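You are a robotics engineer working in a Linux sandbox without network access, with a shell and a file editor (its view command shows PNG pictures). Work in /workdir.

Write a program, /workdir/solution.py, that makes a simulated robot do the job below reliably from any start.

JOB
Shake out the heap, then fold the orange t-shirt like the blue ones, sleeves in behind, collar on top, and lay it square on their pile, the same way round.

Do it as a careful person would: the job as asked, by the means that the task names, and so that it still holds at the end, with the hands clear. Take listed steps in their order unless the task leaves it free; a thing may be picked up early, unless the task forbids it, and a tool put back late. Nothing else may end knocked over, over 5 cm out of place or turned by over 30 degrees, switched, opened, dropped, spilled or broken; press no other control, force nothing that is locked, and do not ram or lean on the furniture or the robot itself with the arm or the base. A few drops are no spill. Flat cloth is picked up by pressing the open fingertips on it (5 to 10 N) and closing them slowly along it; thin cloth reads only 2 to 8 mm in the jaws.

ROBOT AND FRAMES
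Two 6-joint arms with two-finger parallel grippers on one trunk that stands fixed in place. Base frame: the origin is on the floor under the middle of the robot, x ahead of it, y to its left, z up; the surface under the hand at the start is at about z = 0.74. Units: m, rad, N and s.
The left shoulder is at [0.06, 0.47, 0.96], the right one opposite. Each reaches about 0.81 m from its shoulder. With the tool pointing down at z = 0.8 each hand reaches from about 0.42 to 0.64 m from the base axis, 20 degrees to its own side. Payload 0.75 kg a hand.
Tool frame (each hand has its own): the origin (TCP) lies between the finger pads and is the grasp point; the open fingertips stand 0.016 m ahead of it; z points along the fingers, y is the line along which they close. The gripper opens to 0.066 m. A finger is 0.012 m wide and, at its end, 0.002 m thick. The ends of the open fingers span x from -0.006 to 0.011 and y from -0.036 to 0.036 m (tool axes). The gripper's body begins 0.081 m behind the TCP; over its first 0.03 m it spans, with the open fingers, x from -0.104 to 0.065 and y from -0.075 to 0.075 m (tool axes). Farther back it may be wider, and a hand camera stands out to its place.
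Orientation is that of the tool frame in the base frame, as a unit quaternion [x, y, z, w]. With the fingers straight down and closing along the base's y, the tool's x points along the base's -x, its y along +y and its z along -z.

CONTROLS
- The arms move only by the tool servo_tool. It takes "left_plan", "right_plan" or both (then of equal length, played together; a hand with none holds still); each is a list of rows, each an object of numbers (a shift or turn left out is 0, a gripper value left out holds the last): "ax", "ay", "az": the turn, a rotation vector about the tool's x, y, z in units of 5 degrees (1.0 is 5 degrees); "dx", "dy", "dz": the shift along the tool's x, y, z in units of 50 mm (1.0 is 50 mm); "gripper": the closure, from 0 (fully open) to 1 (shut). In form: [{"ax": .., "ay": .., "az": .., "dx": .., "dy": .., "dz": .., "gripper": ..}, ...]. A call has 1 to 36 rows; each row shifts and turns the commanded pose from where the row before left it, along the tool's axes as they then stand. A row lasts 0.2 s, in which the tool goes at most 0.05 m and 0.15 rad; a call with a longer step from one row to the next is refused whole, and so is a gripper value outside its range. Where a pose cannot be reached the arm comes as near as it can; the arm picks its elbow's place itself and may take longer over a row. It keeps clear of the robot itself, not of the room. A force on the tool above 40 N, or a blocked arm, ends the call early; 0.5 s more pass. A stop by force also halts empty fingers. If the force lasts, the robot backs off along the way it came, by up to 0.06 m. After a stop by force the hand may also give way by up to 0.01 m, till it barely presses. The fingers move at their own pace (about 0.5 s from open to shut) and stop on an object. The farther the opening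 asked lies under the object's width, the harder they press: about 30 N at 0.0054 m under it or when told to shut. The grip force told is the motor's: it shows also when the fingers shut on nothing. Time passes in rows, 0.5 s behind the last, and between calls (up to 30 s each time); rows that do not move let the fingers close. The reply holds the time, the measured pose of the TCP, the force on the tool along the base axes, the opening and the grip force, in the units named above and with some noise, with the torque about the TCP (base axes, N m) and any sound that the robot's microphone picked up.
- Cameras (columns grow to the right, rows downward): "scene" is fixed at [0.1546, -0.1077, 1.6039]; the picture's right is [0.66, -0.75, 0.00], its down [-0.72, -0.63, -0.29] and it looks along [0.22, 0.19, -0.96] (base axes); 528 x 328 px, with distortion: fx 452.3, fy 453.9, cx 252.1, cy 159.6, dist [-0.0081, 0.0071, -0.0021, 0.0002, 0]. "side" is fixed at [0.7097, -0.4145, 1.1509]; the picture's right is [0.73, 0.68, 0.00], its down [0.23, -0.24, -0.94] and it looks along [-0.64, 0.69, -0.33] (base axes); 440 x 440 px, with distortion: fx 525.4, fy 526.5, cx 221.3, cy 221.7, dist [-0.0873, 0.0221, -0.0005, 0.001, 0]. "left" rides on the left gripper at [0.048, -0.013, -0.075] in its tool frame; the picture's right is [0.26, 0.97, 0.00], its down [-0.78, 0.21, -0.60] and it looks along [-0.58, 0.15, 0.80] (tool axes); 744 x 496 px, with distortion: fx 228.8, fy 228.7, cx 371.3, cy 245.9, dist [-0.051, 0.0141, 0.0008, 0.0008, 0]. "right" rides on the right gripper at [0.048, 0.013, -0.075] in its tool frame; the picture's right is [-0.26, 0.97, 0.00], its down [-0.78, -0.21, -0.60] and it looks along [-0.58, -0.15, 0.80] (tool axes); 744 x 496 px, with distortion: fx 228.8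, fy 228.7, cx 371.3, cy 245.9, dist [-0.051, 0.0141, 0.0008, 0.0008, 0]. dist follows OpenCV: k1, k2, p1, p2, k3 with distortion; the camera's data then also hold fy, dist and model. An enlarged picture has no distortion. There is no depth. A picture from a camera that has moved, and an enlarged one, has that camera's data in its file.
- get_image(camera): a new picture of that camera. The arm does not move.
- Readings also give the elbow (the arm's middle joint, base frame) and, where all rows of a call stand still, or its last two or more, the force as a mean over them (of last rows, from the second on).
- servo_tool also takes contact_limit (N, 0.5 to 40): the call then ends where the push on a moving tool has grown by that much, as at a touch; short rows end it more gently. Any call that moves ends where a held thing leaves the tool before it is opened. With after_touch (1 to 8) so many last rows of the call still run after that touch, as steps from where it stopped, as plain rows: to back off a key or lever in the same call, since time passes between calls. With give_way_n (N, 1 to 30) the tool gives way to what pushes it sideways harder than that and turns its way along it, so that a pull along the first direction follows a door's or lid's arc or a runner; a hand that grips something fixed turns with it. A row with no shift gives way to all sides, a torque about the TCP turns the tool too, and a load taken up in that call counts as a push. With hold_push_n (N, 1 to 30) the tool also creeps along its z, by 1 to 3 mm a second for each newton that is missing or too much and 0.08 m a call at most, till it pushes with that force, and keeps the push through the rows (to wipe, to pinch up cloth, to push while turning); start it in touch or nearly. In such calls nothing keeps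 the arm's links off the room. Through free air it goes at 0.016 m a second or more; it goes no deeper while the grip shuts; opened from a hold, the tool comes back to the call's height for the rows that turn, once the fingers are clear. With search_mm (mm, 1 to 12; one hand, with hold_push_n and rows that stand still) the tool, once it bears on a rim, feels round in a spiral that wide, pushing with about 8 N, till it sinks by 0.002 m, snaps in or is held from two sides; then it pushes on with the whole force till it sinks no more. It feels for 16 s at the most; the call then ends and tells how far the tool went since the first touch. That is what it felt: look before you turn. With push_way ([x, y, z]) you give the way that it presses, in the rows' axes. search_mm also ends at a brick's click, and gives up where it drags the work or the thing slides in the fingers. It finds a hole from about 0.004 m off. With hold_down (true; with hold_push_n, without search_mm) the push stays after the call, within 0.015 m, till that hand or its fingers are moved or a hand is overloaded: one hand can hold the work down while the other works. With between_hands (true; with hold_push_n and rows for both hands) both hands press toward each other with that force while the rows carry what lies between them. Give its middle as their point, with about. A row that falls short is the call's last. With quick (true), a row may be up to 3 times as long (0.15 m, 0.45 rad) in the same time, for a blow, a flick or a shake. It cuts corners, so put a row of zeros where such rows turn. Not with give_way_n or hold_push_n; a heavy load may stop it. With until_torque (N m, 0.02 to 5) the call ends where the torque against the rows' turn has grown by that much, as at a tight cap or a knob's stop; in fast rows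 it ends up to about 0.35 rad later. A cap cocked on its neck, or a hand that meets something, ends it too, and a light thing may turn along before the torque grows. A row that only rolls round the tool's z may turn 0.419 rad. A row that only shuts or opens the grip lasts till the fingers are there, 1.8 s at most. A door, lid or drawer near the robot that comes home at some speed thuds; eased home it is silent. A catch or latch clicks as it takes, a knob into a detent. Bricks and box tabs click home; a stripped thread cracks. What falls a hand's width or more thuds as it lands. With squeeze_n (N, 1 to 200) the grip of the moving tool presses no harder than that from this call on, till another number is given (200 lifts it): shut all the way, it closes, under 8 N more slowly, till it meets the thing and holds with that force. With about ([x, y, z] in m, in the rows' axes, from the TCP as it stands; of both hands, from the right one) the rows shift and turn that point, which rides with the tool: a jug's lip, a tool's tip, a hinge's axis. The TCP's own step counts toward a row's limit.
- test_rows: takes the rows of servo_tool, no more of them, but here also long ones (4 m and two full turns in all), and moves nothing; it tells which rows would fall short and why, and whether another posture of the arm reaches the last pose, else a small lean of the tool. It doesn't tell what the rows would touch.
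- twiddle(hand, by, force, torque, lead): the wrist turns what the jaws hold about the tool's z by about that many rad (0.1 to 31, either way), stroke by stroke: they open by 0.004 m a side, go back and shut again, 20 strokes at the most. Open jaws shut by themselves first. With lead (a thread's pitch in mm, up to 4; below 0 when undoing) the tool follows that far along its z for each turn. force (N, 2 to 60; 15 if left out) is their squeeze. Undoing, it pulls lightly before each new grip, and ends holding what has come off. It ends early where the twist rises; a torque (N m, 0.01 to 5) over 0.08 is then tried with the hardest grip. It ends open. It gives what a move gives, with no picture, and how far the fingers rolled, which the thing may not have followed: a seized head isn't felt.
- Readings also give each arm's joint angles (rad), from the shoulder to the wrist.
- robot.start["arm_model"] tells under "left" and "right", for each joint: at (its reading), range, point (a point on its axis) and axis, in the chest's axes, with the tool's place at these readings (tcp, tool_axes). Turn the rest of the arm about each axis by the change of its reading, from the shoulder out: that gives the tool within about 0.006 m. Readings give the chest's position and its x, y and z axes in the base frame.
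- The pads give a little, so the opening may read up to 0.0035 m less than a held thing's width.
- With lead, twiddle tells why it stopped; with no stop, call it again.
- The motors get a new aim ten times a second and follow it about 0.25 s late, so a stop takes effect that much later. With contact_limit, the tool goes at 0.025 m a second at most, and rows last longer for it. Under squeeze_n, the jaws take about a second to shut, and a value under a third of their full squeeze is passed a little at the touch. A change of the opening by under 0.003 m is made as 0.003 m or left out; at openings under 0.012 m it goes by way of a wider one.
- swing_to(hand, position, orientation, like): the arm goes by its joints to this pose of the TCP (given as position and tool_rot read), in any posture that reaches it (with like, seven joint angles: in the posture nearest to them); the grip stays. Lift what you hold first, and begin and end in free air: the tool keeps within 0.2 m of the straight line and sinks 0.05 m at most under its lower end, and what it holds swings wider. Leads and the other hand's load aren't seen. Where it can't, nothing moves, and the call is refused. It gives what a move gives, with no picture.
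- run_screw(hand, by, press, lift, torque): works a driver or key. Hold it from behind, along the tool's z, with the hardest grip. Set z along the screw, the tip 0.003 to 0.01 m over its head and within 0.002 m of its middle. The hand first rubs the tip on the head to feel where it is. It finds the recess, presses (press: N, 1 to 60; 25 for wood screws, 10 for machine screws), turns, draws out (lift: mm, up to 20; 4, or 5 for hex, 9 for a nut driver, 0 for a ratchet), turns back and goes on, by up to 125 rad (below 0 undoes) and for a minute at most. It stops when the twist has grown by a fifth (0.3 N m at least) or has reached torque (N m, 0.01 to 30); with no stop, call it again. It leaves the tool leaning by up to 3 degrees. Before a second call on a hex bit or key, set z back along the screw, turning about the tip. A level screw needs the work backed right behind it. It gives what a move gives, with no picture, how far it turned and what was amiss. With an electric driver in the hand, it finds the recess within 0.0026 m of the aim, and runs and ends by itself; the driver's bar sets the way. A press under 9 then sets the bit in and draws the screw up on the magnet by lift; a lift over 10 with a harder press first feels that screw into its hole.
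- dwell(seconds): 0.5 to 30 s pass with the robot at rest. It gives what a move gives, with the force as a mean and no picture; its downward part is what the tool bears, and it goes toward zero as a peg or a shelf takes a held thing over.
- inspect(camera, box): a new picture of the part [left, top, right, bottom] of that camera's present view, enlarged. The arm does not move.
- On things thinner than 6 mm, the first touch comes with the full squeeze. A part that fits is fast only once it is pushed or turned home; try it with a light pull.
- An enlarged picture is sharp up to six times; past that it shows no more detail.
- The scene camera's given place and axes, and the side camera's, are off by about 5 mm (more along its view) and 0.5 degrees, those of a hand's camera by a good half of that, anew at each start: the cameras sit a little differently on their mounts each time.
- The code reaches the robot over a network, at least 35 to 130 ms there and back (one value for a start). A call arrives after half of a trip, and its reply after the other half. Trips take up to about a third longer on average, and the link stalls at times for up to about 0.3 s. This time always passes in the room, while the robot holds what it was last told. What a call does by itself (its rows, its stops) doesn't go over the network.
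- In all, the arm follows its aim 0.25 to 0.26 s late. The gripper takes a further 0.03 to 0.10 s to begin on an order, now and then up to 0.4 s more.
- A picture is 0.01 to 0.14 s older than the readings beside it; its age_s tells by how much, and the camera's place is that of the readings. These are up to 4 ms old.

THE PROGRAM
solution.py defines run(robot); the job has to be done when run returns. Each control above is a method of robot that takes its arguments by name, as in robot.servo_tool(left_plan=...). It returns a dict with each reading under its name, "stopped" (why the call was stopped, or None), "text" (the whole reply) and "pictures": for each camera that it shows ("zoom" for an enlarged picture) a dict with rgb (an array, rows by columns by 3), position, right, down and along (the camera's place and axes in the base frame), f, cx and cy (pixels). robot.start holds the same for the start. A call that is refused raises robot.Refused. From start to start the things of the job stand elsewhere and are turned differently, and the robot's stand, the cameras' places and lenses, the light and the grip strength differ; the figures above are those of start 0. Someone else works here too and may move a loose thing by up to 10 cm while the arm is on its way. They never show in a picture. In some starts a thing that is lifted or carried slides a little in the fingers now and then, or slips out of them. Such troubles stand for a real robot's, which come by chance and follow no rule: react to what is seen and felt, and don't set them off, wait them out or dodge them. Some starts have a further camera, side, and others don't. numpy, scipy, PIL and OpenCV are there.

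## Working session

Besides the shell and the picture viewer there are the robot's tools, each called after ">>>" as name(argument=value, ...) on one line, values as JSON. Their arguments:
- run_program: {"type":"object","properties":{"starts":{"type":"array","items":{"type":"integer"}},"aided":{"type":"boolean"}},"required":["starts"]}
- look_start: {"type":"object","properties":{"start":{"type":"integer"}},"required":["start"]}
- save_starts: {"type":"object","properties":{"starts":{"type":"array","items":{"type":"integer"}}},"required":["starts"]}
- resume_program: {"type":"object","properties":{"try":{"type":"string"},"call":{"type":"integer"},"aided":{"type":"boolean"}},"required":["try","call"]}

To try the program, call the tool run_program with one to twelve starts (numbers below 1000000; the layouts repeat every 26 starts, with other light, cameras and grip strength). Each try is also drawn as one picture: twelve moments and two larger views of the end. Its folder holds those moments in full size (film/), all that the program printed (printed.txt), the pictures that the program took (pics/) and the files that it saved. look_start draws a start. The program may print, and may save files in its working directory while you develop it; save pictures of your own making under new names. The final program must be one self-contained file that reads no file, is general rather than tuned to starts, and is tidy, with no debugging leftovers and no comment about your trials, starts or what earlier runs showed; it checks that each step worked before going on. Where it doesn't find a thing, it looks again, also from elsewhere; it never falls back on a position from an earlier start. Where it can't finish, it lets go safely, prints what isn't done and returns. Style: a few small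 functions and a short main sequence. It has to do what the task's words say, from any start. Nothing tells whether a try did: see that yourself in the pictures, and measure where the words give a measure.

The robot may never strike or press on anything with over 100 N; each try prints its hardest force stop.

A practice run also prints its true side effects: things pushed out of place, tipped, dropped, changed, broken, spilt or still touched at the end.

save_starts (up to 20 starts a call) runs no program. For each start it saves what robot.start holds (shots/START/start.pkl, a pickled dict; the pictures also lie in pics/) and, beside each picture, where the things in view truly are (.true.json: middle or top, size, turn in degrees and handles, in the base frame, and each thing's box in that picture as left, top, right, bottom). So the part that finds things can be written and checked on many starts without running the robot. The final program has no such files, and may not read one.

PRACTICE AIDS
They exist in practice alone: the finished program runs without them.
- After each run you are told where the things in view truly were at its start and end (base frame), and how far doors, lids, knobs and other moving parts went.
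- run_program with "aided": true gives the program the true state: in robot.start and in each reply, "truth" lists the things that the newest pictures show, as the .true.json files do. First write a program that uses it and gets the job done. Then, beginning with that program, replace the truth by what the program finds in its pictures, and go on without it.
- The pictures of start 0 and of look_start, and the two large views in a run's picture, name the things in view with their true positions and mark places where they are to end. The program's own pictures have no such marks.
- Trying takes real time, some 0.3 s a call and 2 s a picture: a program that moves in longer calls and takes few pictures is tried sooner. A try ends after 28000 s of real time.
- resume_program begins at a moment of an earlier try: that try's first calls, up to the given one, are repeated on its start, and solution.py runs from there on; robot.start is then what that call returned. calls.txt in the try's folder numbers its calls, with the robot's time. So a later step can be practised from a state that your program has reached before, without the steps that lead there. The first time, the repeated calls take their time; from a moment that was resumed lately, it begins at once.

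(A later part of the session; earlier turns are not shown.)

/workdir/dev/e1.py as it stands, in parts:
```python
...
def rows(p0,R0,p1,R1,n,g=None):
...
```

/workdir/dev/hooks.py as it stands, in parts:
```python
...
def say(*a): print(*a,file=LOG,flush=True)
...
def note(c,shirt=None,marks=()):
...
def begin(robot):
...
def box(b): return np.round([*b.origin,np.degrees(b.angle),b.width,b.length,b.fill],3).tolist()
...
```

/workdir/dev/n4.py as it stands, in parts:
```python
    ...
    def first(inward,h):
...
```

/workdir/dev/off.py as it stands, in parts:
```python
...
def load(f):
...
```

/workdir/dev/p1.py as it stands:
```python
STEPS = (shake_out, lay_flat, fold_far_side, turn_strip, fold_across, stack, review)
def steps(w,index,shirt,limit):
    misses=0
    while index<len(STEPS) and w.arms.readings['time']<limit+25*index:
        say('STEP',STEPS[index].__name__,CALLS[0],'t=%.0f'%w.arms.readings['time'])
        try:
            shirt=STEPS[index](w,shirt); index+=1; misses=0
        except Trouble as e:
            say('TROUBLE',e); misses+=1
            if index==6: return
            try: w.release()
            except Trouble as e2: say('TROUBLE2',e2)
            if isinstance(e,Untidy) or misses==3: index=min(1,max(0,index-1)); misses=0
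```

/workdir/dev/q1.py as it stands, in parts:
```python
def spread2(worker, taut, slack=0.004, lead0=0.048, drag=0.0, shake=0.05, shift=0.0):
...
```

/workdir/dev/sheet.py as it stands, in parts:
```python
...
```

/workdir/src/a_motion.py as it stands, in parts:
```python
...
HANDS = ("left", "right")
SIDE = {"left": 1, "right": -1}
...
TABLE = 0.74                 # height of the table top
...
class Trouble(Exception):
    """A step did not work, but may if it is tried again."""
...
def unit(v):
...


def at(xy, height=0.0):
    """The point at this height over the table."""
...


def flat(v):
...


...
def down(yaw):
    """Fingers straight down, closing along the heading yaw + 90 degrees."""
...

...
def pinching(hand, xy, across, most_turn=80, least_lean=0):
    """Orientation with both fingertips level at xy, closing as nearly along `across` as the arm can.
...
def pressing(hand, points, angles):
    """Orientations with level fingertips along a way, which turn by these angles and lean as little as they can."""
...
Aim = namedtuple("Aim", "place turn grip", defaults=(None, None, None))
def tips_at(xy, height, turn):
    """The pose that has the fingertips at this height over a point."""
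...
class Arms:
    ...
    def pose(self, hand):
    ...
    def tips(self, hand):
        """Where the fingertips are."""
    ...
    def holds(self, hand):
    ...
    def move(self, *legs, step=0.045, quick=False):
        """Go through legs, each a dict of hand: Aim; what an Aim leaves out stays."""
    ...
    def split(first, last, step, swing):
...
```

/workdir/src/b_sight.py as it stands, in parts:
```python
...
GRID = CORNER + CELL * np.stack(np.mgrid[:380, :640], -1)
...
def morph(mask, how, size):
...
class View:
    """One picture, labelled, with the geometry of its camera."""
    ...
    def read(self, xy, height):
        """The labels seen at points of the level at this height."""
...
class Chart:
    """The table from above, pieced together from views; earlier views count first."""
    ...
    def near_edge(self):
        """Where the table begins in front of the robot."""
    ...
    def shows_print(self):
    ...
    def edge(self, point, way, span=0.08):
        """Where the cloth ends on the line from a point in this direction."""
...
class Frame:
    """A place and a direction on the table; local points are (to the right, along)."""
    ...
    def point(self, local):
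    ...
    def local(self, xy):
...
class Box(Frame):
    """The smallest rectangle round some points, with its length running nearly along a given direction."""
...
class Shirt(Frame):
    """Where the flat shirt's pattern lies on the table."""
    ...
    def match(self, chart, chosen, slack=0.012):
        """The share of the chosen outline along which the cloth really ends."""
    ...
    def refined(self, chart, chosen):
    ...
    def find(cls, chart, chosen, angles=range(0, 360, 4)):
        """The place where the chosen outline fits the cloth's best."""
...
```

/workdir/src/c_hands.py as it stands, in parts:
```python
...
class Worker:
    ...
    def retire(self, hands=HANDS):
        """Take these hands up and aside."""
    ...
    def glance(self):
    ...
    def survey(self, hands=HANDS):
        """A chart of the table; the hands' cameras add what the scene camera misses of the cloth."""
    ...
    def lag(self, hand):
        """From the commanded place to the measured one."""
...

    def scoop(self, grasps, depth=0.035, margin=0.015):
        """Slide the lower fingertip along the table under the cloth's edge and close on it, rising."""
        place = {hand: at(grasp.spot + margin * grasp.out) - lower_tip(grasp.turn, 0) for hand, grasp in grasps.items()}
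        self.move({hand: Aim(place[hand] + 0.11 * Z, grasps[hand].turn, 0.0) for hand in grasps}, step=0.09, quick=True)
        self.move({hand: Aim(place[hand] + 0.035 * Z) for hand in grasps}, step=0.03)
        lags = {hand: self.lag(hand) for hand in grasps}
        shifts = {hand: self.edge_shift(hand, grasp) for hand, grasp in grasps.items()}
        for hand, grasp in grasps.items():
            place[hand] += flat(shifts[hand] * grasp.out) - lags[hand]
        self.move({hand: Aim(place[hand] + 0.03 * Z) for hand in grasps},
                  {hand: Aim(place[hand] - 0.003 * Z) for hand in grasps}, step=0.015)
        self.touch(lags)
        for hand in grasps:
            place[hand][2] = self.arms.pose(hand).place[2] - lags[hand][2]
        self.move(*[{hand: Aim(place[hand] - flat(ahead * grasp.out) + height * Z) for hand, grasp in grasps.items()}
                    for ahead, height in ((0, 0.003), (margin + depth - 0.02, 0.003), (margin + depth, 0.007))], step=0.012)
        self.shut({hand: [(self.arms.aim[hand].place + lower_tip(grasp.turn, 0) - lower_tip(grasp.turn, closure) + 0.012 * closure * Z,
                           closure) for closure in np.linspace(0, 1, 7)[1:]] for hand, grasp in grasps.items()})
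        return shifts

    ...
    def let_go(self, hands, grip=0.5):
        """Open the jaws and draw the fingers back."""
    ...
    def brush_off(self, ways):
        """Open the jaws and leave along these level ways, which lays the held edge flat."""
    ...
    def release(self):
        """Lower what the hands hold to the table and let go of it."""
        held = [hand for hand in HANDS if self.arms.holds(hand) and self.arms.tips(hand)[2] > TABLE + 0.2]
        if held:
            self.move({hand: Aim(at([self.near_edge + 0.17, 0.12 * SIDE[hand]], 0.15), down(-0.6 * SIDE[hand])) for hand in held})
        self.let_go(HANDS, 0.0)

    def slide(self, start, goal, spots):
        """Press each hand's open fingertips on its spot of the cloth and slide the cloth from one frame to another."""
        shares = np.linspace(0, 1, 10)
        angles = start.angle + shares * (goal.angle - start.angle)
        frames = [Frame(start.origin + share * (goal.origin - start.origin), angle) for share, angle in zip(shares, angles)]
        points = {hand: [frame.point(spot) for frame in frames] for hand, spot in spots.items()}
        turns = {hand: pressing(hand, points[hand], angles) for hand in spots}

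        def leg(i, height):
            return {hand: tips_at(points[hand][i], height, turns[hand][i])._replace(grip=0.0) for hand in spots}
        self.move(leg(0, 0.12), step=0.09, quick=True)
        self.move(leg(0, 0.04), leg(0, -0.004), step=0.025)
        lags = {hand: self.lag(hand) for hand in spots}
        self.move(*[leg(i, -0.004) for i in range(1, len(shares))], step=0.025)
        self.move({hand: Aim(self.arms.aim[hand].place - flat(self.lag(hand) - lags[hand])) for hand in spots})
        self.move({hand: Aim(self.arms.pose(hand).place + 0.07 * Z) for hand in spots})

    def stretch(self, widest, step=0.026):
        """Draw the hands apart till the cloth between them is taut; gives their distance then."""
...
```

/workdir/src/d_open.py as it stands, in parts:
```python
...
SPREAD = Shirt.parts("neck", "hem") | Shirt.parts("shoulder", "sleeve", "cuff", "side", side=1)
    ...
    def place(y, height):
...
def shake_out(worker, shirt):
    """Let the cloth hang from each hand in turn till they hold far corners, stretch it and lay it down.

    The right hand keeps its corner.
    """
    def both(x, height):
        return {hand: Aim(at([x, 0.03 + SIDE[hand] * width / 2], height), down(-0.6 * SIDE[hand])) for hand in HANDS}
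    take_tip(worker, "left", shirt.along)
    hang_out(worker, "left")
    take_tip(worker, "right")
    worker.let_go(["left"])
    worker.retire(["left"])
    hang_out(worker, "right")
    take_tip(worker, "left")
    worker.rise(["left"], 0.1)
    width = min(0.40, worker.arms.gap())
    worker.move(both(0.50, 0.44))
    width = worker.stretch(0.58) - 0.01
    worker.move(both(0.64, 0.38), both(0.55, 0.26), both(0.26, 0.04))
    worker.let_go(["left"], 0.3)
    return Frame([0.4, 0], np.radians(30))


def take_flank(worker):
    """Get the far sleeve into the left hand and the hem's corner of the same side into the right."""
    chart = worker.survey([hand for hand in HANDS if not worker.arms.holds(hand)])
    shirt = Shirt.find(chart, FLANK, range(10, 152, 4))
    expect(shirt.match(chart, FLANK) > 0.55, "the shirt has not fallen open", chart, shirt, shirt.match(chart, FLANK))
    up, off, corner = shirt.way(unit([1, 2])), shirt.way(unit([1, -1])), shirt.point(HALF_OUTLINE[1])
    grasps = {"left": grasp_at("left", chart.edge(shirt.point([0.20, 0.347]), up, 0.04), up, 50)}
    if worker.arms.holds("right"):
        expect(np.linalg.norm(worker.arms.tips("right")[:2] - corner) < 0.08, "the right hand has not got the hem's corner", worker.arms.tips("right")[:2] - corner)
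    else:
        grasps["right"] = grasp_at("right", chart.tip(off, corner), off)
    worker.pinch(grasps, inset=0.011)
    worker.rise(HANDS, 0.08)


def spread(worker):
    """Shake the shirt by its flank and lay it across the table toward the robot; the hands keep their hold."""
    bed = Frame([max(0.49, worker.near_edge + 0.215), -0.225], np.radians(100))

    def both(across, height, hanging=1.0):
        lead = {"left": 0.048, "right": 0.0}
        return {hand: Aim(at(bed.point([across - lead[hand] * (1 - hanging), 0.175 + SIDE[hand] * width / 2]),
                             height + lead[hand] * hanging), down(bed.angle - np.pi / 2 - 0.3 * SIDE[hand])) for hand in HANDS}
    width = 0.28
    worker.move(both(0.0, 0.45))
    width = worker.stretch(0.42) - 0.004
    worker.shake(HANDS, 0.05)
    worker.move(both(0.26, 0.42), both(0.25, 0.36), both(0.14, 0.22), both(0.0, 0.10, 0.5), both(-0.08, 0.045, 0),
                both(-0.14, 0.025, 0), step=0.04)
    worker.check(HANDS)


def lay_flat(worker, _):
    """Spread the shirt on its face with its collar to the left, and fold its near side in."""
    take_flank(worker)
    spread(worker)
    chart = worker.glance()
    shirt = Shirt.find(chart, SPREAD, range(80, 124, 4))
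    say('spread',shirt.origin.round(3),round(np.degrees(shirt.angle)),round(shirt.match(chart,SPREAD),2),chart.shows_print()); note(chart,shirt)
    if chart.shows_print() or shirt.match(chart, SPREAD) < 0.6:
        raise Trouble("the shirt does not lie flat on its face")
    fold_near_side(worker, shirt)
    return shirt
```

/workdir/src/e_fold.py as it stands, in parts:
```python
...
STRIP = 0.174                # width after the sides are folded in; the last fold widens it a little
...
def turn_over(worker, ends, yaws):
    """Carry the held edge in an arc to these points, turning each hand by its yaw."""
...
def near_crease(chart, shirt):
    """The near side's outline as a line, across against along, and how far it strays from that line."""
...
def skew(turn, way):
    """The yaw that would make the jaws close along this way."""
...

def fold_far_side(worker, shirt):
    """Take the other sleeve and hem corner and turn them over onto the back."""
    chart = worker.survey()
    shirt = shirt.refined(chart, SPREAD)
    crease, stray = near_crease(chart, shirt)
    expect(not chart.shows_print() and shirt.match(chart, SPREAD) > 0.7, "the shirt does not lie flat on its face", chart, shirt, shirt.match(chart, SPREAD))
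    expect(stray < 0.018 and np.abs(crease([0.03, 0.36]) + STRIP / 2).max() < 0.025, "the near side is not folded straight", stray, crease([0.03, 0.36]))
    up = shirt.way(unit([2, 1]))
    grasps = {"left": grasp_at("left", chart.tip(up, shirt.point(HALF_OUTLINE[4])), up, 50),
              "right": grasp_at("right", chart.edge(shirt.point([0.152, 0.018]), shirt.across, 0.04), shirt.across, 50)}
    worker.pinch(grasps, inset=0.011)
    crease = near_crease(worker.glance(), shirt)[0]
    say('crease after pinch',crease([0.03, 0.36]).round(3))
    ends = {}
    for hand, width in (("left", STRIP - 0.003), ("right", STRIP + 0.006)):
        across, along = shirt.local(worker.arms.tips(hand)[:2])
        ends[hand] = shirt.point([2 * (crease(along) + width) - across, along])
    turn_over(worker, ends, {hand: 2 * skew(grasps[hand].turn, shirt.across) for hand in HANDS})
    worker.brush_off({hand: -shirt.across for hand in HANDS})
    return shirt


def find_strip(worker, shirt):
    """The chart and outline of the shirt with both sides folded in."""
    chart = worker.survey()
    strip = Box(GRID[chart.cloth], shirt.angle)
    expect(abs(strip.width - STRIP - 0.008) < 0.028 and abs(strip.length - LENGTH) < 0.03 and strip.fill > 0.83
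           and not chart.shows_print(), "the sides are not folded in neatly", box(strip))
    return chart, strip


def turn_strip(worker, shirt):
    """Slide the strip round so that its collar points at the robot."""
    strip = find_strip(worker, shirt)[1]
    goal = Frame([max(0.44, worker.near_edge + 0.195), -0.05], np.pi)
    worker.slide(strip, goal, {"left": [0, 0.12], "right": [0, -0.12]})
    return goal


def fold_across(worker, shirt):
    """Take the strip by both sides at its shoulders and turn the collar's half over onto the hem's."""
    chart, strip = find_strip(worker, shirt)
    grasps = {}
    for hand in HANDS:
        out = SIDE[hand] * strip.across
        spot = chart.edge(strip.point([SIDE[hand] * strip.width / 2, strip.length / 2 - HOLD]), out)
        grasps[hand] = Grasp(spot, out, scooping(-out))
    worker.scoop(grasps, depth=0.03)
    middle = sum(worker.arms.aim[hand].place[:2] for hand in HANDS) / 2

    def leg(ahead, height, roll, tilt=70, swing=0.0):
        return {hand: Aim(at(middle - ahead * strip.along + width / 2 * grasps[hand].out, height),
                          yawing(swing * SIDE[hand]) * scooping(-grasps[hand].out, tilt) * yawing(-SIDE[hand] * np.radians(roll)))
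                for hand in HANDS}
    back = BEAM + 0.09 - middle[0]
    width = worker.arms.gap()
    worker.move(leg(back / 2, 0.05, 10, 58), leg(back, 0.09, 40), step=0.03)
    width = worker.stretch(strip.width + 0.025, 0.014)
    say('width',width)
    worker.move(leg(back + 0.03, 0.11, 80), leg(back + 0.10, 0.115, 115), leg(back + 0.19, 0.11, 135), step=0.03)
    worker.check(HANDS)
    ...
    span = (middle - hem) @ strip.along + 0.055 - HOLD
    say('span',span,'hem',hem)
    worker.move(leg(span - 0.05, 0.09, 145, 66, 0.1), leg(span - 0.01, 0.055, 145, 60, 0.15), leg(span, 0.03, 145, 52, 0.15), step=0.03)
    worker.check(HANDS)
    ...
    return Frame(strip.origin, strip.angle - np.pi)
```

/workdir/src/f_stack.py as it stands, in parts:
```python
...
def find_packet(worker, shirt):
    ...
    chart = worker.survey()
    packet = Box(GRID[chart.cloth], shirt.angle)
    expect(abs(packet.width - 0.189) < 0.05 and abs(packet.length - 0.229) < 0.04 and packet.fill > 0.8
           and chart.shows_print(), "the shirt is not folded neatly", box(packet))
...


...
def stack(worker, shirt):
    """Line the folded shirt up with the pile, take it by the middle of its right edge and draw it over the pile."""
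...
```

```bash
cd /workdir; D=$(ls -d runs/* | tail -1); grep -E 'spread |!!' $D/log.txt; ./zoom 520 3 $(ls $D/pics/*scene.png | tail -6)
```

```text
spread 0.03 0.048 0.0 [ 0.472 -0.235] 102 0.55 False
spread 0.05 0.048 0.0 [ 0.468 -0.231] 100 0.69 False
spread 0.03 0.0 0.0 [ 0.478 -0.236] 103 0.56 False
```

View /workdir/t.png

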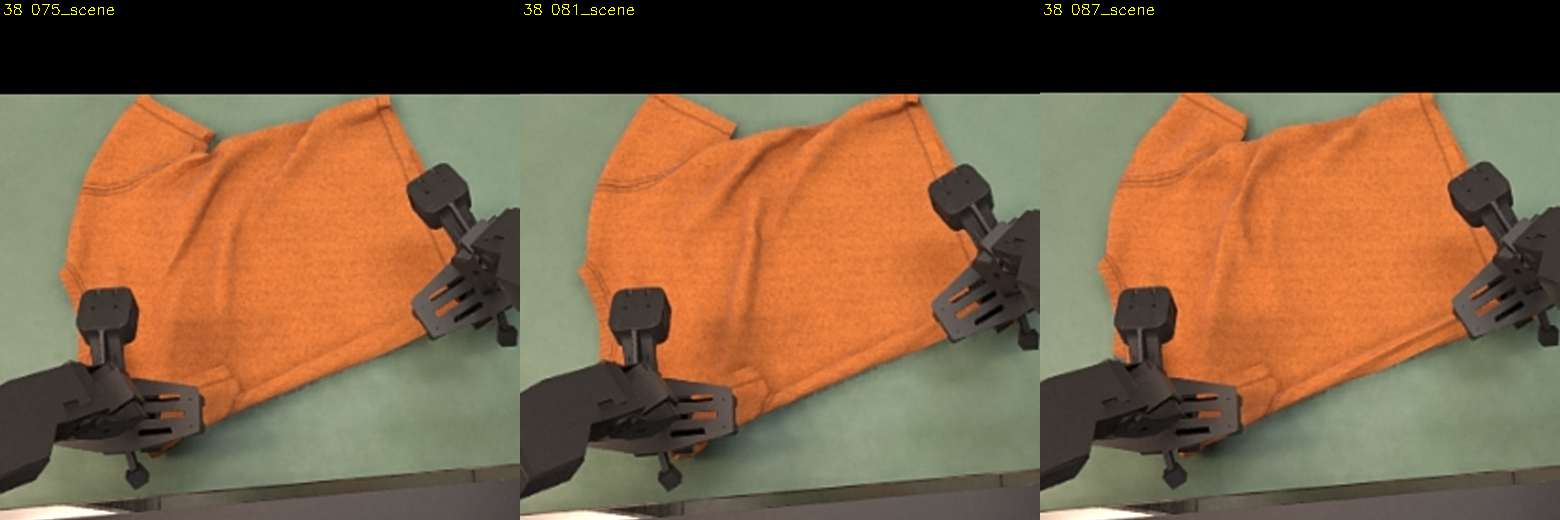

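```bash
cd /workdir; python3 - <<'EOF'
s=open('dev/q1.py').read()
s=s[:s.index('def run')]+'''
def look(w,tag):
    chart = w.glance()
    shirt = Shirt.find(chart, SPREAD, range(80, 124, 4))
    say('spread',tag,shirt.origin.round(3),round(np.degrees(shirt.angle)),round(shirt.match(chart,SPREAD),2),chart.shows_print()); note(chart,shirt)
    return shirt
def run(robot):
    w=begin(robot); w.near_edge=0.1975
    spread2(w,0.386,0.03)
    def shift(v): w.move({h:Aim(w.arms.aim[h].place+np.array(v)) for h in HANDS},step=0.04)
    shift([0.008,-0.045,0]); look(w,'hem first')
    shift([-0.016,0.09,0]); look(w,'collar first')
    shift([0.008,-0.045,0]); shirt=look(w,'hem first')
    w.brush_off({hand: -shirt.across for hand in HANDS}); w.retire(); shirt=look(w,'free')
    for a,b in (([0.07,0.36],[0.10,0.05]),):
        pts={'left':shirt.point(a),'right':shirt.point(b)}; line=unit(pts['left']-pts['right'])
        turns={h:pinching(h,pts[h],shirt.across,50)[0] for h in HANDS}
        def leg(d,height): return {h:tips_at(pts[h]+SIDE[h]*d*line,height,turns[h])._replace(grip=0.0) for h in HANDS}
        w.move(leg(0,0.12),step=0.09,quick=True); w.move(leg(0,0.04),leg(0,-0.004),step=0.025)
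        w.move(leg(0.025,-0.004),step=0.012)
        w.move({hand: Aim(w.arms.pose(hand).place + 0.07 * Z) for hand in HANDS}); w.retire(); shirt=look(w,'stretched')
'''
open('dev/q1.py','w').write(s)
EOF
./mk dev/q1.py
```

```text
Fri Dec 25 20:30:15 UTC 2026
```

>>> resume_program(try="049_start38", call=56)

```text
start 38: the program ran to its end; ended at 104 s after 20 calls; force stops 0; side effects: none; picture: runs/051_start38/film.png
truly, at the start (base frame, m): orange t-shirt middle [0.347, -0.173, 0.774], its own corners (two of the hem, then the upper outer ends) [[0.277, -0.174, 0.742], [0.334, -0.174, 0.741], [0.375, -0.267, 0.741], [0.287, -0.092, 0.745]], the middle of its top edge [0.439, -0.179, 0.742], 21% lying open; folded blue t-shirt middle [0.419, -0.616, 0.779], turned -89.0 degrees; folded blue t-shirt middle [0.429, -0.612, 0.758], turned -92.0 degrees; pile board middle [0.425, -0.611, 0.744], turned -90.0 degrees
truly, at the end (base frame, m): orange t-shirt middle [0.407, -0.026, 0.745], its own corners (two of the hem, then the upper outer ends) [[0.577, -0.215, 0.742], [0.358, -0.253, 0.751], [0.295, 0.097, 0.754], [0.593, 0.093, 0.742]], the middle of its top edge [0.36, 0.164, 0.744], 82% lying open; folded blue t-shirt middle [0.419, -0.616, 0.779], turned -89.0 degrees
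```

```bash
cd /workdir; D=$(ls -d runs/* | tail -1); grep -E 'spread |!!|run' $D/log.txt | cut -c1-200; ./zoom 520 3 $(ls $D/pics/*scene.png | tail -6)
```

```text
1 [spread2<run] t=79.3 l:[0.43, 0.131, 1.246] e=[2, 8, 8] o=2.2 F=[6.0, -6.3, 6.5] r:[0.493, -0.236, 1.188] e=[2, -8, -2] o=3.2 F=[-4.4, 0.5, -6.4] 
3 [spread2<run] t=88.6 l:[0.262, 0.09, 0.772] e=[18, 0, 7] o=2.2 F=[4.3, -8.8, -2.4] r:[0.362, -0.263, 0.768] e=[10, -11, 3] o=3.2 F=[4.9, 5.4, -4.5] 
spread 0.03 0.048 0.0 [ 0.475 -0.239] 102 0.52 False
5 [shift<run] t=89.8 l:[0.269, 0.049, 0.776] e=[18, 4, 11] o=2.2 F=[-1.1, 4.3, 2.5] r:[0.366, -0.305, 0.767] e=[6, -7, 2] o=3.2 F=[4.9, 6.6, -3.7] 
spread hem first [ 0.479 -0.265] 107 0.67 False
7 [shift<run] t=91.1 l:[0.252, 0.134, 0.77] e=[16, -1, 5] o=2.2 F=[3.7, -8.6, -4.4] r:[0.353, -0.22, 0.772] e=[9, -12, 7] o=3.2 F=[-5.6, -1.1, 3.5] 
spread collar first [ 0.407 -0.235] 95 0.47 False
9 [shift<run] t=92.2 l:[0.26, 0.093, 0.776] e=[17, 3, 11] o=2.2 F=[-0.9, 3.3, 1.5] r:[0.359, -0.261, 0.768] e=[6, -9, 3] o=3.2 F=[3.3, 6.9, -4.3] 
spread hem first [ 0.453 -0.233] 108 0.47 False
11 [brush_off<run] t=93.4 l:[0.26, 0.094, 0.774] e=[17, 4, 9] o=26.3 F=[1.0, 0.2, 2.7] r:[0.362, -0.268, 0.768] e=[10, -16, 3] o=26.3 F=[4.0, 2.5, -4.0] 
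12 [brush_off<run] t=95.1 l:[0.22, 0.088, 0.842] e=[14, 10, -3] o=26.3 F=[0.1, -0.3, -4.1] r:[0.324, -0.283, 0.846] e=[10, -18, 1] o=26.3 F=[4.6, 1.3, -3.0] 
13 [retire<run] t=97.1 l:[0.441, 0.374, 1.155] e=[1, 14, 5] o=65.9 F=[-7.8, 0.4, -3.6] r:[0.44, -0.38, 1.154] e=[0, -20, 5] o=65.9 F=[-7.1, -1.2, -5.4] 
spread free [ 0.45  -0.231] 108 0.7 False
15 [run<<module>] t=98.7 l:[0.416, 0.145, 0.89] e=[8, 12, 14] o=65.9 F=[-7.2, 6.5, 0.6] r:[0.541, -0.177, 0.878] e=[11, -24, 2] o=65.9 F=[-13.2, -8.2, -0.5] 
16 [run<<module>] t=100.4 l:[0.423, 0.14, 0.768] e=[15, 7, 16] o=65.9 F=[-0.5, 0.9, 4.5] r:[0.544, -0.175, 0.761] e=[14, -22, 9] o=65.9 F=[-1.6, -0.1, 3.0] 
17 [run<<module>] t=101.6 l:[0.409, 0.159, 0.757] e=[11, 3, 5] o=65.9 F=[6.2, -7.3, -2.7] r:[0.551, -0.189, 0.76] e=[10, -13, 8] o=65.9 F=[9.8, 8.5, 4.7] 
18 [run<<module>] t=102.5 l:[0.416, 0.169, 0.826] e=[7, 10, -1] o=65.9 F=[-1.4, 0.0, -4.0] r:[0.558, -0.21, 0.819] e=[8, -21, -11] o=65.9 F=[1.1, 0.3, -4.0] 
19 [retire<run] t=104.1 l:[0.44, 0.374, 1.152] e=[0, 14, 2] o=65.9 F=[-7.6, 1.1, -4.8] r:[0.446, -0.38, 1.15] e=[6, -20, 0] o=65.9 F=[-0.6, -1.1, -2.4] 
spread stretched [ 0.448 -0.24 ] 104 0.86 False
```

View /workdir/t.png

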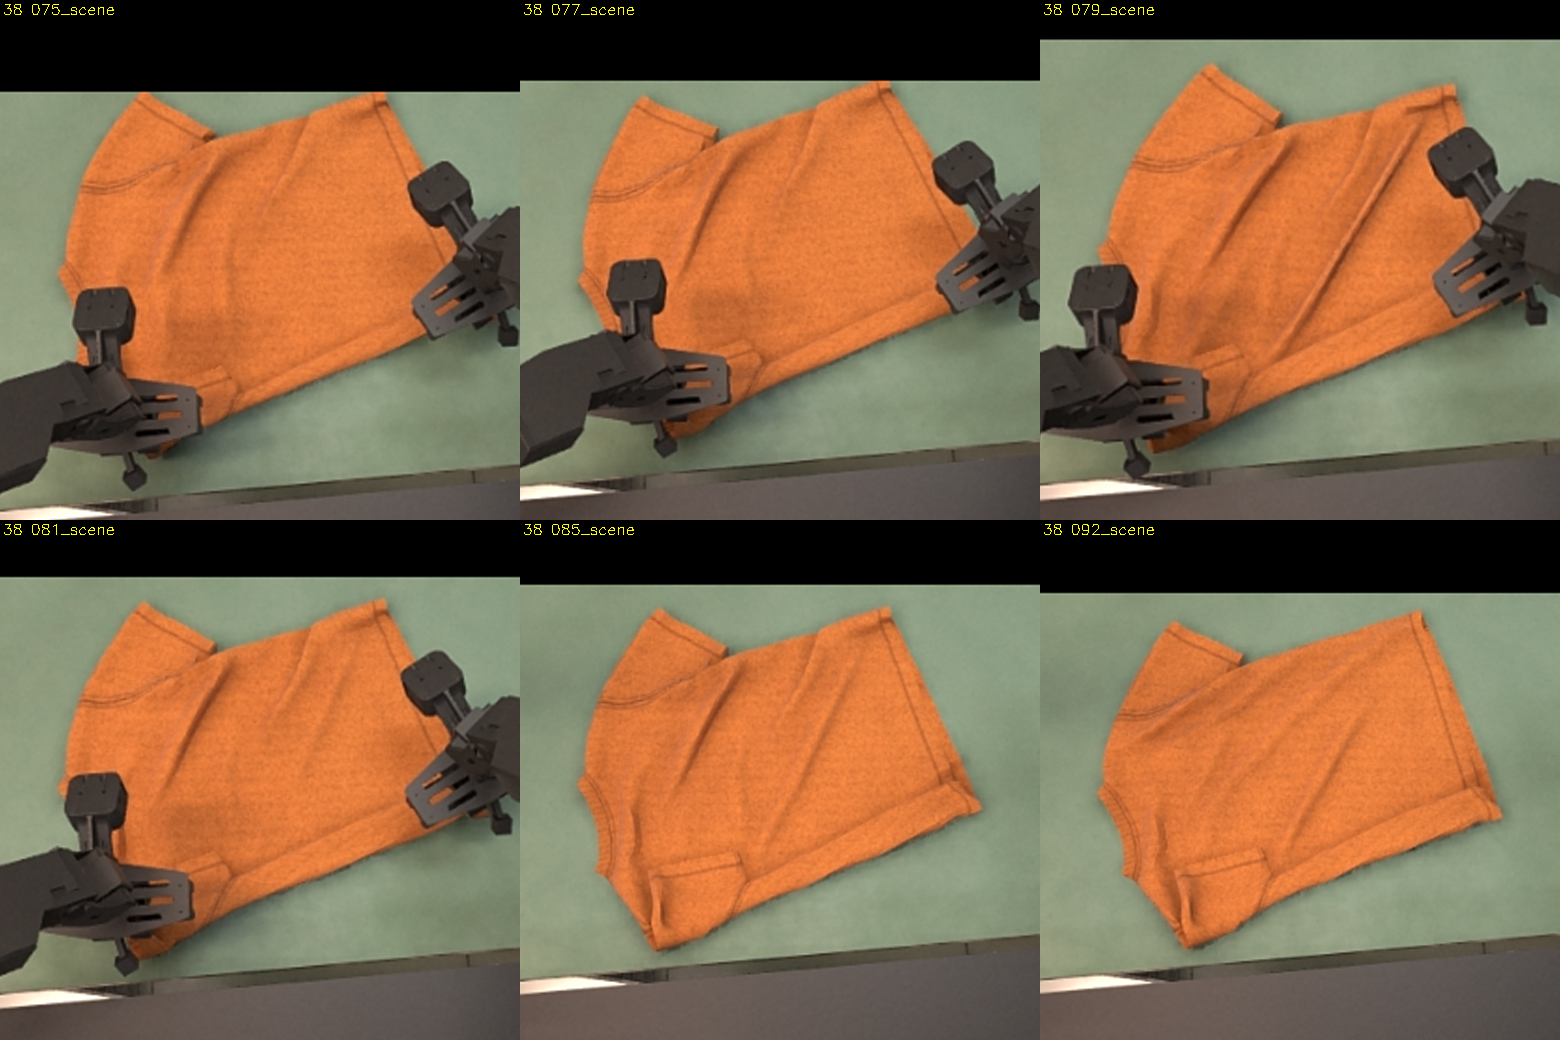

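```bash
cd /workdir; cat dev/off.py; cat > dev/tables.py <<'EOF'
import pickle,json,glob,sys
exec(open('/workdir/src/a_motion.py').read()+open('/workdir/src/b_sight.py').read())
for s in range(26):
    st=pickle.load(open(f'/workdir/shots/{s}/start.pkl','rb'))
    c=Chart([View(st['pictures'][k]) for k in ('scene','left','right') ])
    t=morph(c.table,cv2.MORPH_OPEN,9)
    left=GRID[t&(GRID[...,0]<0.6)][:,1].max()
    things={}
    for f in glob.glob(f'/workdir/shots/{s}/pics/*.true.json'):
        for th in json.load(open(f))['things']: things[th['name']]=th
    b=things.get('pile board',{}); print(s,'near %.3f left %.3f'%(c.near_edge(),left),'board',b.get('centre'),'heap',things['orange t-shirt']['centre'][:2],'cam',np.round(st['pictures']['scene']['position'],2), 'side' in st['pictures'])
EOF
python3 dev/tables.py; python3 dev/sheet.py 2 496 runs/049_start32/pics/151_left.png runs/049_start31/pics/101_left.png
```

```text
import json,glob,sys,time
for f in('src/a_motion.py','src/b_sight.py','dev/draw.py'): exec(open('/workdir/'+f).read())
def load(f):
    c=json.load(open(f[:-4]+'.json')); c['rgb']=cv2.imread(f)[:,:,::-1].copy(); return c
def tile(ims,n=5,f='/workdir/t.png'):
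    ims=list(ims)
    while len(ims)%n: ims.append(ims[0]*0)
    cv2.imwrite(f,np.vstack([np.hstack(ims[i:i+n]) for i in range(0,len(ims),n)]))
0 near 0.195 left 0.410 board None heap [0.346, -0.042] cam [ 0.15 -0.11  1.6 ] True
1 near 0.240 left 0.477 board None heap [0.393, 0.084] cam [ 0.2  -0.02  1.61] True
2 near 0.208 left 0.303 board [0.42, -0.608, 0.744] heap [0.333, -0.143] cam [ 0.11 -0.2   1.65] True
3 near 0.210 left 0.525 board [0.418, -0.403, 0.744] heap [0.34, 0.111] cam [0.2  0.21 1.66] True
4 near 0.253 left 0.470 board [0.468, -0.455, 0.744] heap [0.39, -0.004] cam [0.11 0.2  1.58] True
5 near 0.198 left 0.497 board [0.419, -0.411, 0.744] heap [0.333, 0.059] cam [ 0.04 -0.1   1.56] True
6 near 0.235 left 0.455 board None heap [0.389, -0.019] cam [ 0.09 -0.17  1.56] True
7 near 0.287 left 0.422 board None heap [0.436, -0.065] cam [0.28 0.01 1.61] True
8 near 0.198 left 0.305 board None heap [0.325, -0.16] cam [ 0.1  -0.06  1.6 ] True
9 near 0.243 left 0.490 board [0.468, -0.452, 0.744] heap [0.379, 0.093] cam [ 0.13 -0.    1.61] True
10 near 0.203 left 0.553 board None heap [0.335, 0.108] cam [0.12 0.07 1.63] True
11 near 0.195 left 0.380 board [0.418, -0.553, 0.744] heap [0.326, 0.001] cam [-0.   -0.13  1.59] True
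12 near 0.198 left 0.315 board [0.424, -0.612, 0.744] heap [0.347, -0.174] cam [ 0.1  -0.17  1.62] True
13 near 0.243 left 0.398 board None heap [0.39, -0.108] cam [ 0.34 -0.1   1.62] True
14 near 0.258 left 0.515 board None heap [0.398, 0.003] cam [ 0.08 -0.11  1.57] True
15 near 0.275 left 0.445 board None heap [0.447, 0.0] cam [ 0.42 -0.16  1.59] True
16 near 0.238 left 0.493 board [0.457, -0.458, 0.744] heap [0.388, -0.018] cam [0.06 0.08 1.58] True
17 near 0.280 left 0.698 board None heap [0.311, 0.175] cam [0.07 0.23 1.65] True
18 near 0.208 left 0.428 board [0.414, -0.509, 0.744] heap [0.351, 0.042] cam [ 0.09 -0.02  1.6 ] True
19 near 0.247 left 0.465 board None heap [0.381, -0.089] cam [ 0.   -0.04  1.57] True
20 near 0.240 left 0.362 board [0.468, -0.553, 0.744] heap [0.39, -0.036] cam [ 0.12 -0.08  1.6 ] True
21 near 0.238 left 0.372 board None heap [0.389, -0.037] cam [0.17 0.03 1.6 ] True
22 near 0.240 left 0.485 board None heap [0.399, -0.031] cam [0.35 0.01 1.62] True
23 near 0.200 left 0.420 board [0.421, -0.504, 0.744] heap [0.32, -0.081] cam [0.13 0.05 1.59] True
24 near 0.302 left 0.405 board None heap [0.424, 0.057] cam [ 0.11 -0.    1.58] True
25 near 0.247 left 0.453 board None heap [0.371, 0.102] cam [0.33 0.06 1.61] True
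```

View /workdir/t.png

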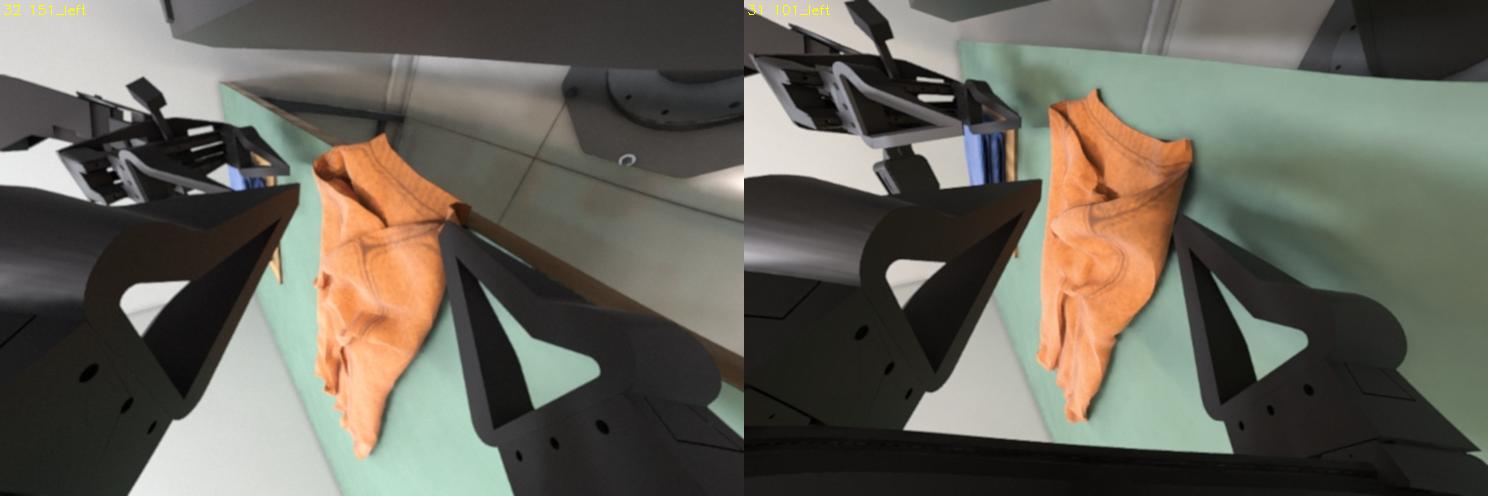

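```bash
cd /workdir; mkdir -p old/v049; cp src/* old/v049/; python3 - <<'EOF'
import re
def sub(f,a,b):
    s=open(f).read(); assert s.count(a)==1,(f,a,s.count(a)); open(f,'w').write(s.replace(a,b))
C='src/c_hands.py'
sub(C,'depth=0.035, margin=0.015','depth=0.035, margin=0.035')
sub(C,'''        self.move(*[{hand: Aim(place[hand] - flat(ahead * grasp.out) + height * Z) for hand, grasp in grasps.items()}
                    for ahead, height in ((0, 0.003), (margin + depth - 0.02, 0.003), (margin + depth, 0.007))], step=0.012)
''','''        self.move({hand: Aim(place[hand] + 0.002 * Z) for hand in grasps})
        self.skim({hand: -flat(grasp.out) for hand, grasp in grasps.items()}, margin + depth)
        for hand in grasps: self.view(hand)
''')
sub(C,'''    def scoop(self''','''    def skim(self, ways, distance):
        """Advance along the table in short steps; a hand whose fingertip sticks rises a little first."""
        left = dict.fromkeys(ways, distance)
        for _ in range(14):
            steps = {}
            for hand, way in ways.items():
                if self.lag(hand) @ way < -0.015:
                    steps[hand] = 0.003 * Z
                elif left[hand] > 0:
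                    steps[hand] = min(left[hand], 0.015) * way
                    left[hand] -= 0.015
            if not steps:
                return
            self.move({hand: Aim(self.arms.aim[hand].place + step) for hand, step in steps.items()})
        raise Trouble("the fingers do not get under the cloth")

    def scoop(self''')
sub(C,'''        points = {hand: [frame.point(spot) for frame in frames] for hand, spot in spots.items()}
        turns = {hand: pressing(hand, points[hand], angles) for hand in spots}

        def leg(i, height):
            return {hand: tips_at(points[hand][i], height, turns[hand][i])._replace(grip=0.0) for hand in spots}
        self.move(leg(0, 0.12), step=0.09, quick=True)
        self.move(leg(0, 0.04), leg(0, -0.004), step=0.025)
        lags = {hand: self.lag(hand) for hand in spots}
        self.move(*[leg(i, -0.004) for i in range(1, len(shares))], step=0.025)
        self.move({hand: Aim(self.arms.aim[hand].place - flat(self.lag(hand) - lags[hand])) for hand in spots})
        self.move({hand: Aim(self.arms.pose(hand).place + 0.07 * Z) for hand in spots})
''','''        lags = self.sweep({hand: [frame.point(spot) for frame in frames] for hand, spot in spots.items()}, angles)
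        self.move({hand: Aim(self.arms.aim[hand].place - flat(self.lag(hand) - lags[hand])) for hand in spots})
        self.lift_off(spots)

    def sweep(self, points, angles):
        """Press open fingertips on the cloth and move them through these points; gives their lags at the first."""
        turns = {hand: pressing(hand, points[hand], angles) for hand in points}

        def leg(i, height):
            return {hand: tips_at(points[hand][i], height, turns[hand][i])._replace(grip=0.0) for hand in points}
        self.move(leg(0, 0.12), step=0.09, quick=True)
        self.move(leg(0, 0.04), leg(0, -0.004), step=0.025)
        lags = {hand: self.lag(hand) for hand in points}
        self.move(*[leg(i, -0.004) for i in range(1, len(angles))], step=0.025)
        return lags

    def lift_off(self, hands):
        self.move({hand: Aim(self.arms.pose(hand).place + 0.07 * Z) for hand in hands})
''')
sub(C,'''        held = [hand for hand in HANDS if self.arms.holds(hand) and self.arms.tips(hand)[2] > TABLE + 0.2]
        if held:
            self.move({hand: Aim(at([self.near_edge + 0.17, 0.12 * SIDE[hand]], 0.15), down(-0.6 * SIDE[hand])) for hand in held})
        self.let_go(HANDS, 0.0)
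''','''        held = [hand for hand in HANDS if self.arms.holds(hand)]
        if any(self.arms.tips(hand)[2] > TABLE + 0.15 or self.arms.tips(hand)[0] < self.near_edge + 0.04 for hand in held):
            self.move(*[{hand: Aim(at([self.near_edge + ahead, 0.12 * SIDE[hand]], height), down(-0.6 * SIDE[hand])) for hand in held}
                        for ahead, height in ((0.1, 0.35), (0.25, 0.5), (0.17, 0.1))])
        low = [hand for hand in HANDS if self.arms.tips(hand)[2] < TABLE + 0.25]
        if low:
            self.let_go(low, 0.0)
        self.retire()
''')
D='src/d_open.py'
sub(D,'''    def both(x, height):
        return {hand: Aim(at([x, 0.03 + SIDE[hand] * width / 2], height), down(-0.6 * SIDE[hand])) for hand in HANDS}
''','''    def both(x, height):
        middle = worker.near_edge - 0.15
        return {hand: Aim(at([x, middle + SIDE[hand] * width / 2], height), down(-0.6 * SIDE[hand])) for hand in HANDS}
''')
sub(D,"worker.move(both(0.64, 0.38), both(0.55, 0.26), both(0.26, 0.04))","worker.move(both(0.64, 0.38), both(0.57, 0.26), both(worker.near_edge + 0.06, 0.04))")
sub(D,"corner) < 0.08,","corner) < 0.11,")
sub(D,'''    width = worker.stretch(0.42) - 0.004
''','''    width = worker.stretch(0.42) - 0.02
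    worker.move(both(0.0, 0.45))
''')
sub(D,'''    if chart.shows_print() or shirt.match(chart, SPREAD) < 0.6:
''','''    snap('spread',shirt); say('  tips',[worker.arms.tips(h).round(3) for h in HANDS],[shirt.local(worker.arms.tips(h)[:2]).round(3) for h in HANDS],shirt.match(chart, SPREAD, 0.025))
    if chart.shows_print() or shirt.match(chart, SPREAD, 0.025) < 0.55:
''')
sub(D,"Shirt.find(chart, SPREAD, range(80, 124, 4))","Shirt.find(chart, SPREAD, range(96, 110, 4))")
E='src/e_fold.py'
sub(E,'''def fold_far_side(worker, shirt):
    """Take the other sleeve and hem corner and turn them over onto the back."""
    chart = worker.survey()
    shirt = shirt.refined(chart, SPREAD)
    crease, stray = near_crease(chart, shirt)
''','''def smooth_out(worker, shirt):
    """Press on the far shoulder and the hem and draw the hands apart, which pulls the wrinkles out."""
    shirt = Shirt.find(worker.survey(), SPREAD, range(88, 120, 4)); snap('near',shirt)
    spots = {"left": shirt.point([0.075, 0.355]), "right": shirt.point([0.095, 0.05])}
    worker.sweep({hand: [spots[hand] + SIDE[hand] * way * shirt.along for way in (0, 0.012, 0.024)] for hand in HANDS}, np.zeros(3))
    worker.lift_off(HANDS)
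    return shirt


def fold_far_side(worker, shirt):
    """Take the other sleeve and hem corner and turn them over onto the back."""
    chart = worker.survey()
    shirt = Shirt.find(chart, SPREAD, range(88, 120, 4)); snap('smooth',shirt); truth(shirt)
    crease, stray = near_crease(chart, shirt)
''')
sub(E,'''    for hand, width in (("left", STRIP - 0.003), ("right", STRIP + 0.006)):
        across, along = shirt.local(worker.arms.tips(hand)[:2])
        ends[hand] = shirt.point([2 * (crease(along) + width) - across, along])
    turn_over(worker, ends, {hand: 2 * skew(grasps[hand].turn, shirt.across) for hand in HANDS})
''','''    for hand, width in (("left", STRIP + 0.006), ("right", STRIP)):
        across, along = shirt.local(grasps[hand].spot - 0.011 * grasps[hand].out)
        ends[hand] = worker.arms.tips(hand)[:2] + 2 * (crease(along) + width - across) * shirt.across
    turn_over(worker, ends, {hand: 2 * skew(grasps[hand].turn, shirt.across) for hand in HANDS})
    worker.glance(); snap('held',shirt)
''')
sub(E,'''    strip = Box(GRID[chart.cloth], shirt.angle)
''','''    strip = Box(GRID[chart.cloth], shirt.angle); snap('strip',strip); truth(strip); profile(chart,strip)
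''')
sub(E,"max(0.44, worker.near_edge + 0.195)","max(0.45, worker.near_edge + 0.22)")
sub(E,"    say('span',span,'hem',hem)\n","    say('span',span,'hem',hem); snap('half',strip)\n")
F='src/f_stack.py'
sub(F,"    packet = Box(GRID[chart.cloth], shirt.angle)\n","    packet = Box(GRID[chart.cloth], shirt.angle); snap('packet',packet); truth(packet)\n")
sub('dev/p1.py','lay_flat, fold_far_side','lay_flat, smooth_out, fold_far_side')
sub('dev/p1.py','index==6','index==7')
EOF
cat >> dev/hooks.py <<'EOF'
_ci=Chart.__init__; LAST=[None]
def _cinit(s,views,*a): _ci(s,views,*a); LAST[0]=list(views)
Chart.__init__=_cinit
def snap(tag,frame):
    mid=frame.point([0,0.21]) if isinstance(frame,Shirt) else frame.origin; f=Frame(mid,frame.angle)
    R=0.16 if tag=='packet' else 0.27; k=2*R/360
    g=f.point(np.stack(np.meshgrid(np.arange(360)*k-R,R-np.arange(360)*k),-1)); im=np.zeros((360,360,3),'u1')
    for view in LAST[0]:
        v=copy.copy(view); out=[]
        for c in (2,1,0):
            v.labels=np.maximum(1,cv2.resize(view.rgb[...,c],None,fx=3,fy=3,interpolation=cv2.INTER_CUBIC)); v.lens=view.lens*3+[[0,0,1],[0,0,1],[0,0,0]]; out.append(v.read(g,0.004))
        hole=im.max(-1)==0; im[hole]=np.dstack(out)[hole]
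    P=lambda p:(int((p[0]+R)/k),int((R-p[1])/k))
    if isinstance(frame,Shirt):
        for p in Shirt.POINTS[::2]: cv2.circle(im,P(p-[0,0.21]),0,(255,255,0),-1)
        for x in(-.087,.087): cv2.line(im,P((x,-.27)),P((x,-.23)),(0,255,255)); cv2.line(im,P((x,.27)),P((x,.22)),(0,255,255))
    elif tag=='packet': cv2.rectangle(im,P((-.0945,.1145)),P((.0945,-.1145)),(0,255,255),1)
    else: cv2.rectangle(im,P((-.09,.2125)),P((.09,-.2125)),(0,255,255),1)
    cv2.imwrite('snap_%03d_%s.png'%(CALLS[0],tag),im)
def truth(frame):
    t=TRUTH.get('orange t-shirt')
    if t: say('  truth neck',frame.local(np.array(t['neck'][:2])).round(3),'own',[frame.local(np.array(p[:2])).round(3).tolist() for p in t['own_corners']],'top',t['top_z'])
def profile(chart, box):
    for side in (-1,1):
        try: say('  profile',side,[round(1000*abs(box.local(chart.edge(box.point([side*0.08,v]),side*box.across,0.08))[0])) for v in np.arange(-0.18,0.19,0.045)])
        except Trouble: say('  profile fails')
EOF
cat > snaps <<'EOF'
#!/usr/bin/env python3
# snaps RUN tags(comma; tag or tag:index) [size] [starts] : one column per start, one row per tag
import sys,glob,cv2,numpy as np
run=sys.argv[1]; tags=sys.argv[2].split(','); S=int(sys.argv[3]) if len(sys.argv)>3 else 300
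ds=sorted(glob.glob(f'/workdir/runs/{run}_*'),key=lambda d:int(d.split('start')[-1]))
if len(sys.argv)>4: ds=[d for d in ds if d.split('start')[-1] in sys.argv[4].split(',')]
per=max(1,min(len(ds),2000//S)); rows=[]
for k in range(0,len(ds),per):
  for tag in tags:
    name,_,i=tag.partition(':'); row=[]
    for d in ds[k:k+per]:
        fs=sorted(glob.glob(d+('/top_*.png' if name=='top' else f'/snap_*_{name}.png')))
        try: f=fs[int(i or -1)]; im=cv2.resize(cv2.imread(f),(S,S),interpolation=cv2.INTER_AREA); cv2.putText(im,d.split('start')[-1]+' '+f.split('/')[-1][4:-4],(2,12),0,.42,(0,255,255))
        except IndexError: im=np.zeros((S,S,3),'u1')
        row.append(im)
    rows.append(np.hstack(row+[row[0]*0]*(per-len(row))))
cv2.imwrite('/workdir/t.png',np.vstack(rows))
EOF
chmod +x snaps; ./mk dev/p1.py dev/p2.py
```

```text
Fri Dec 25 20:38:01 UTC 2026
```

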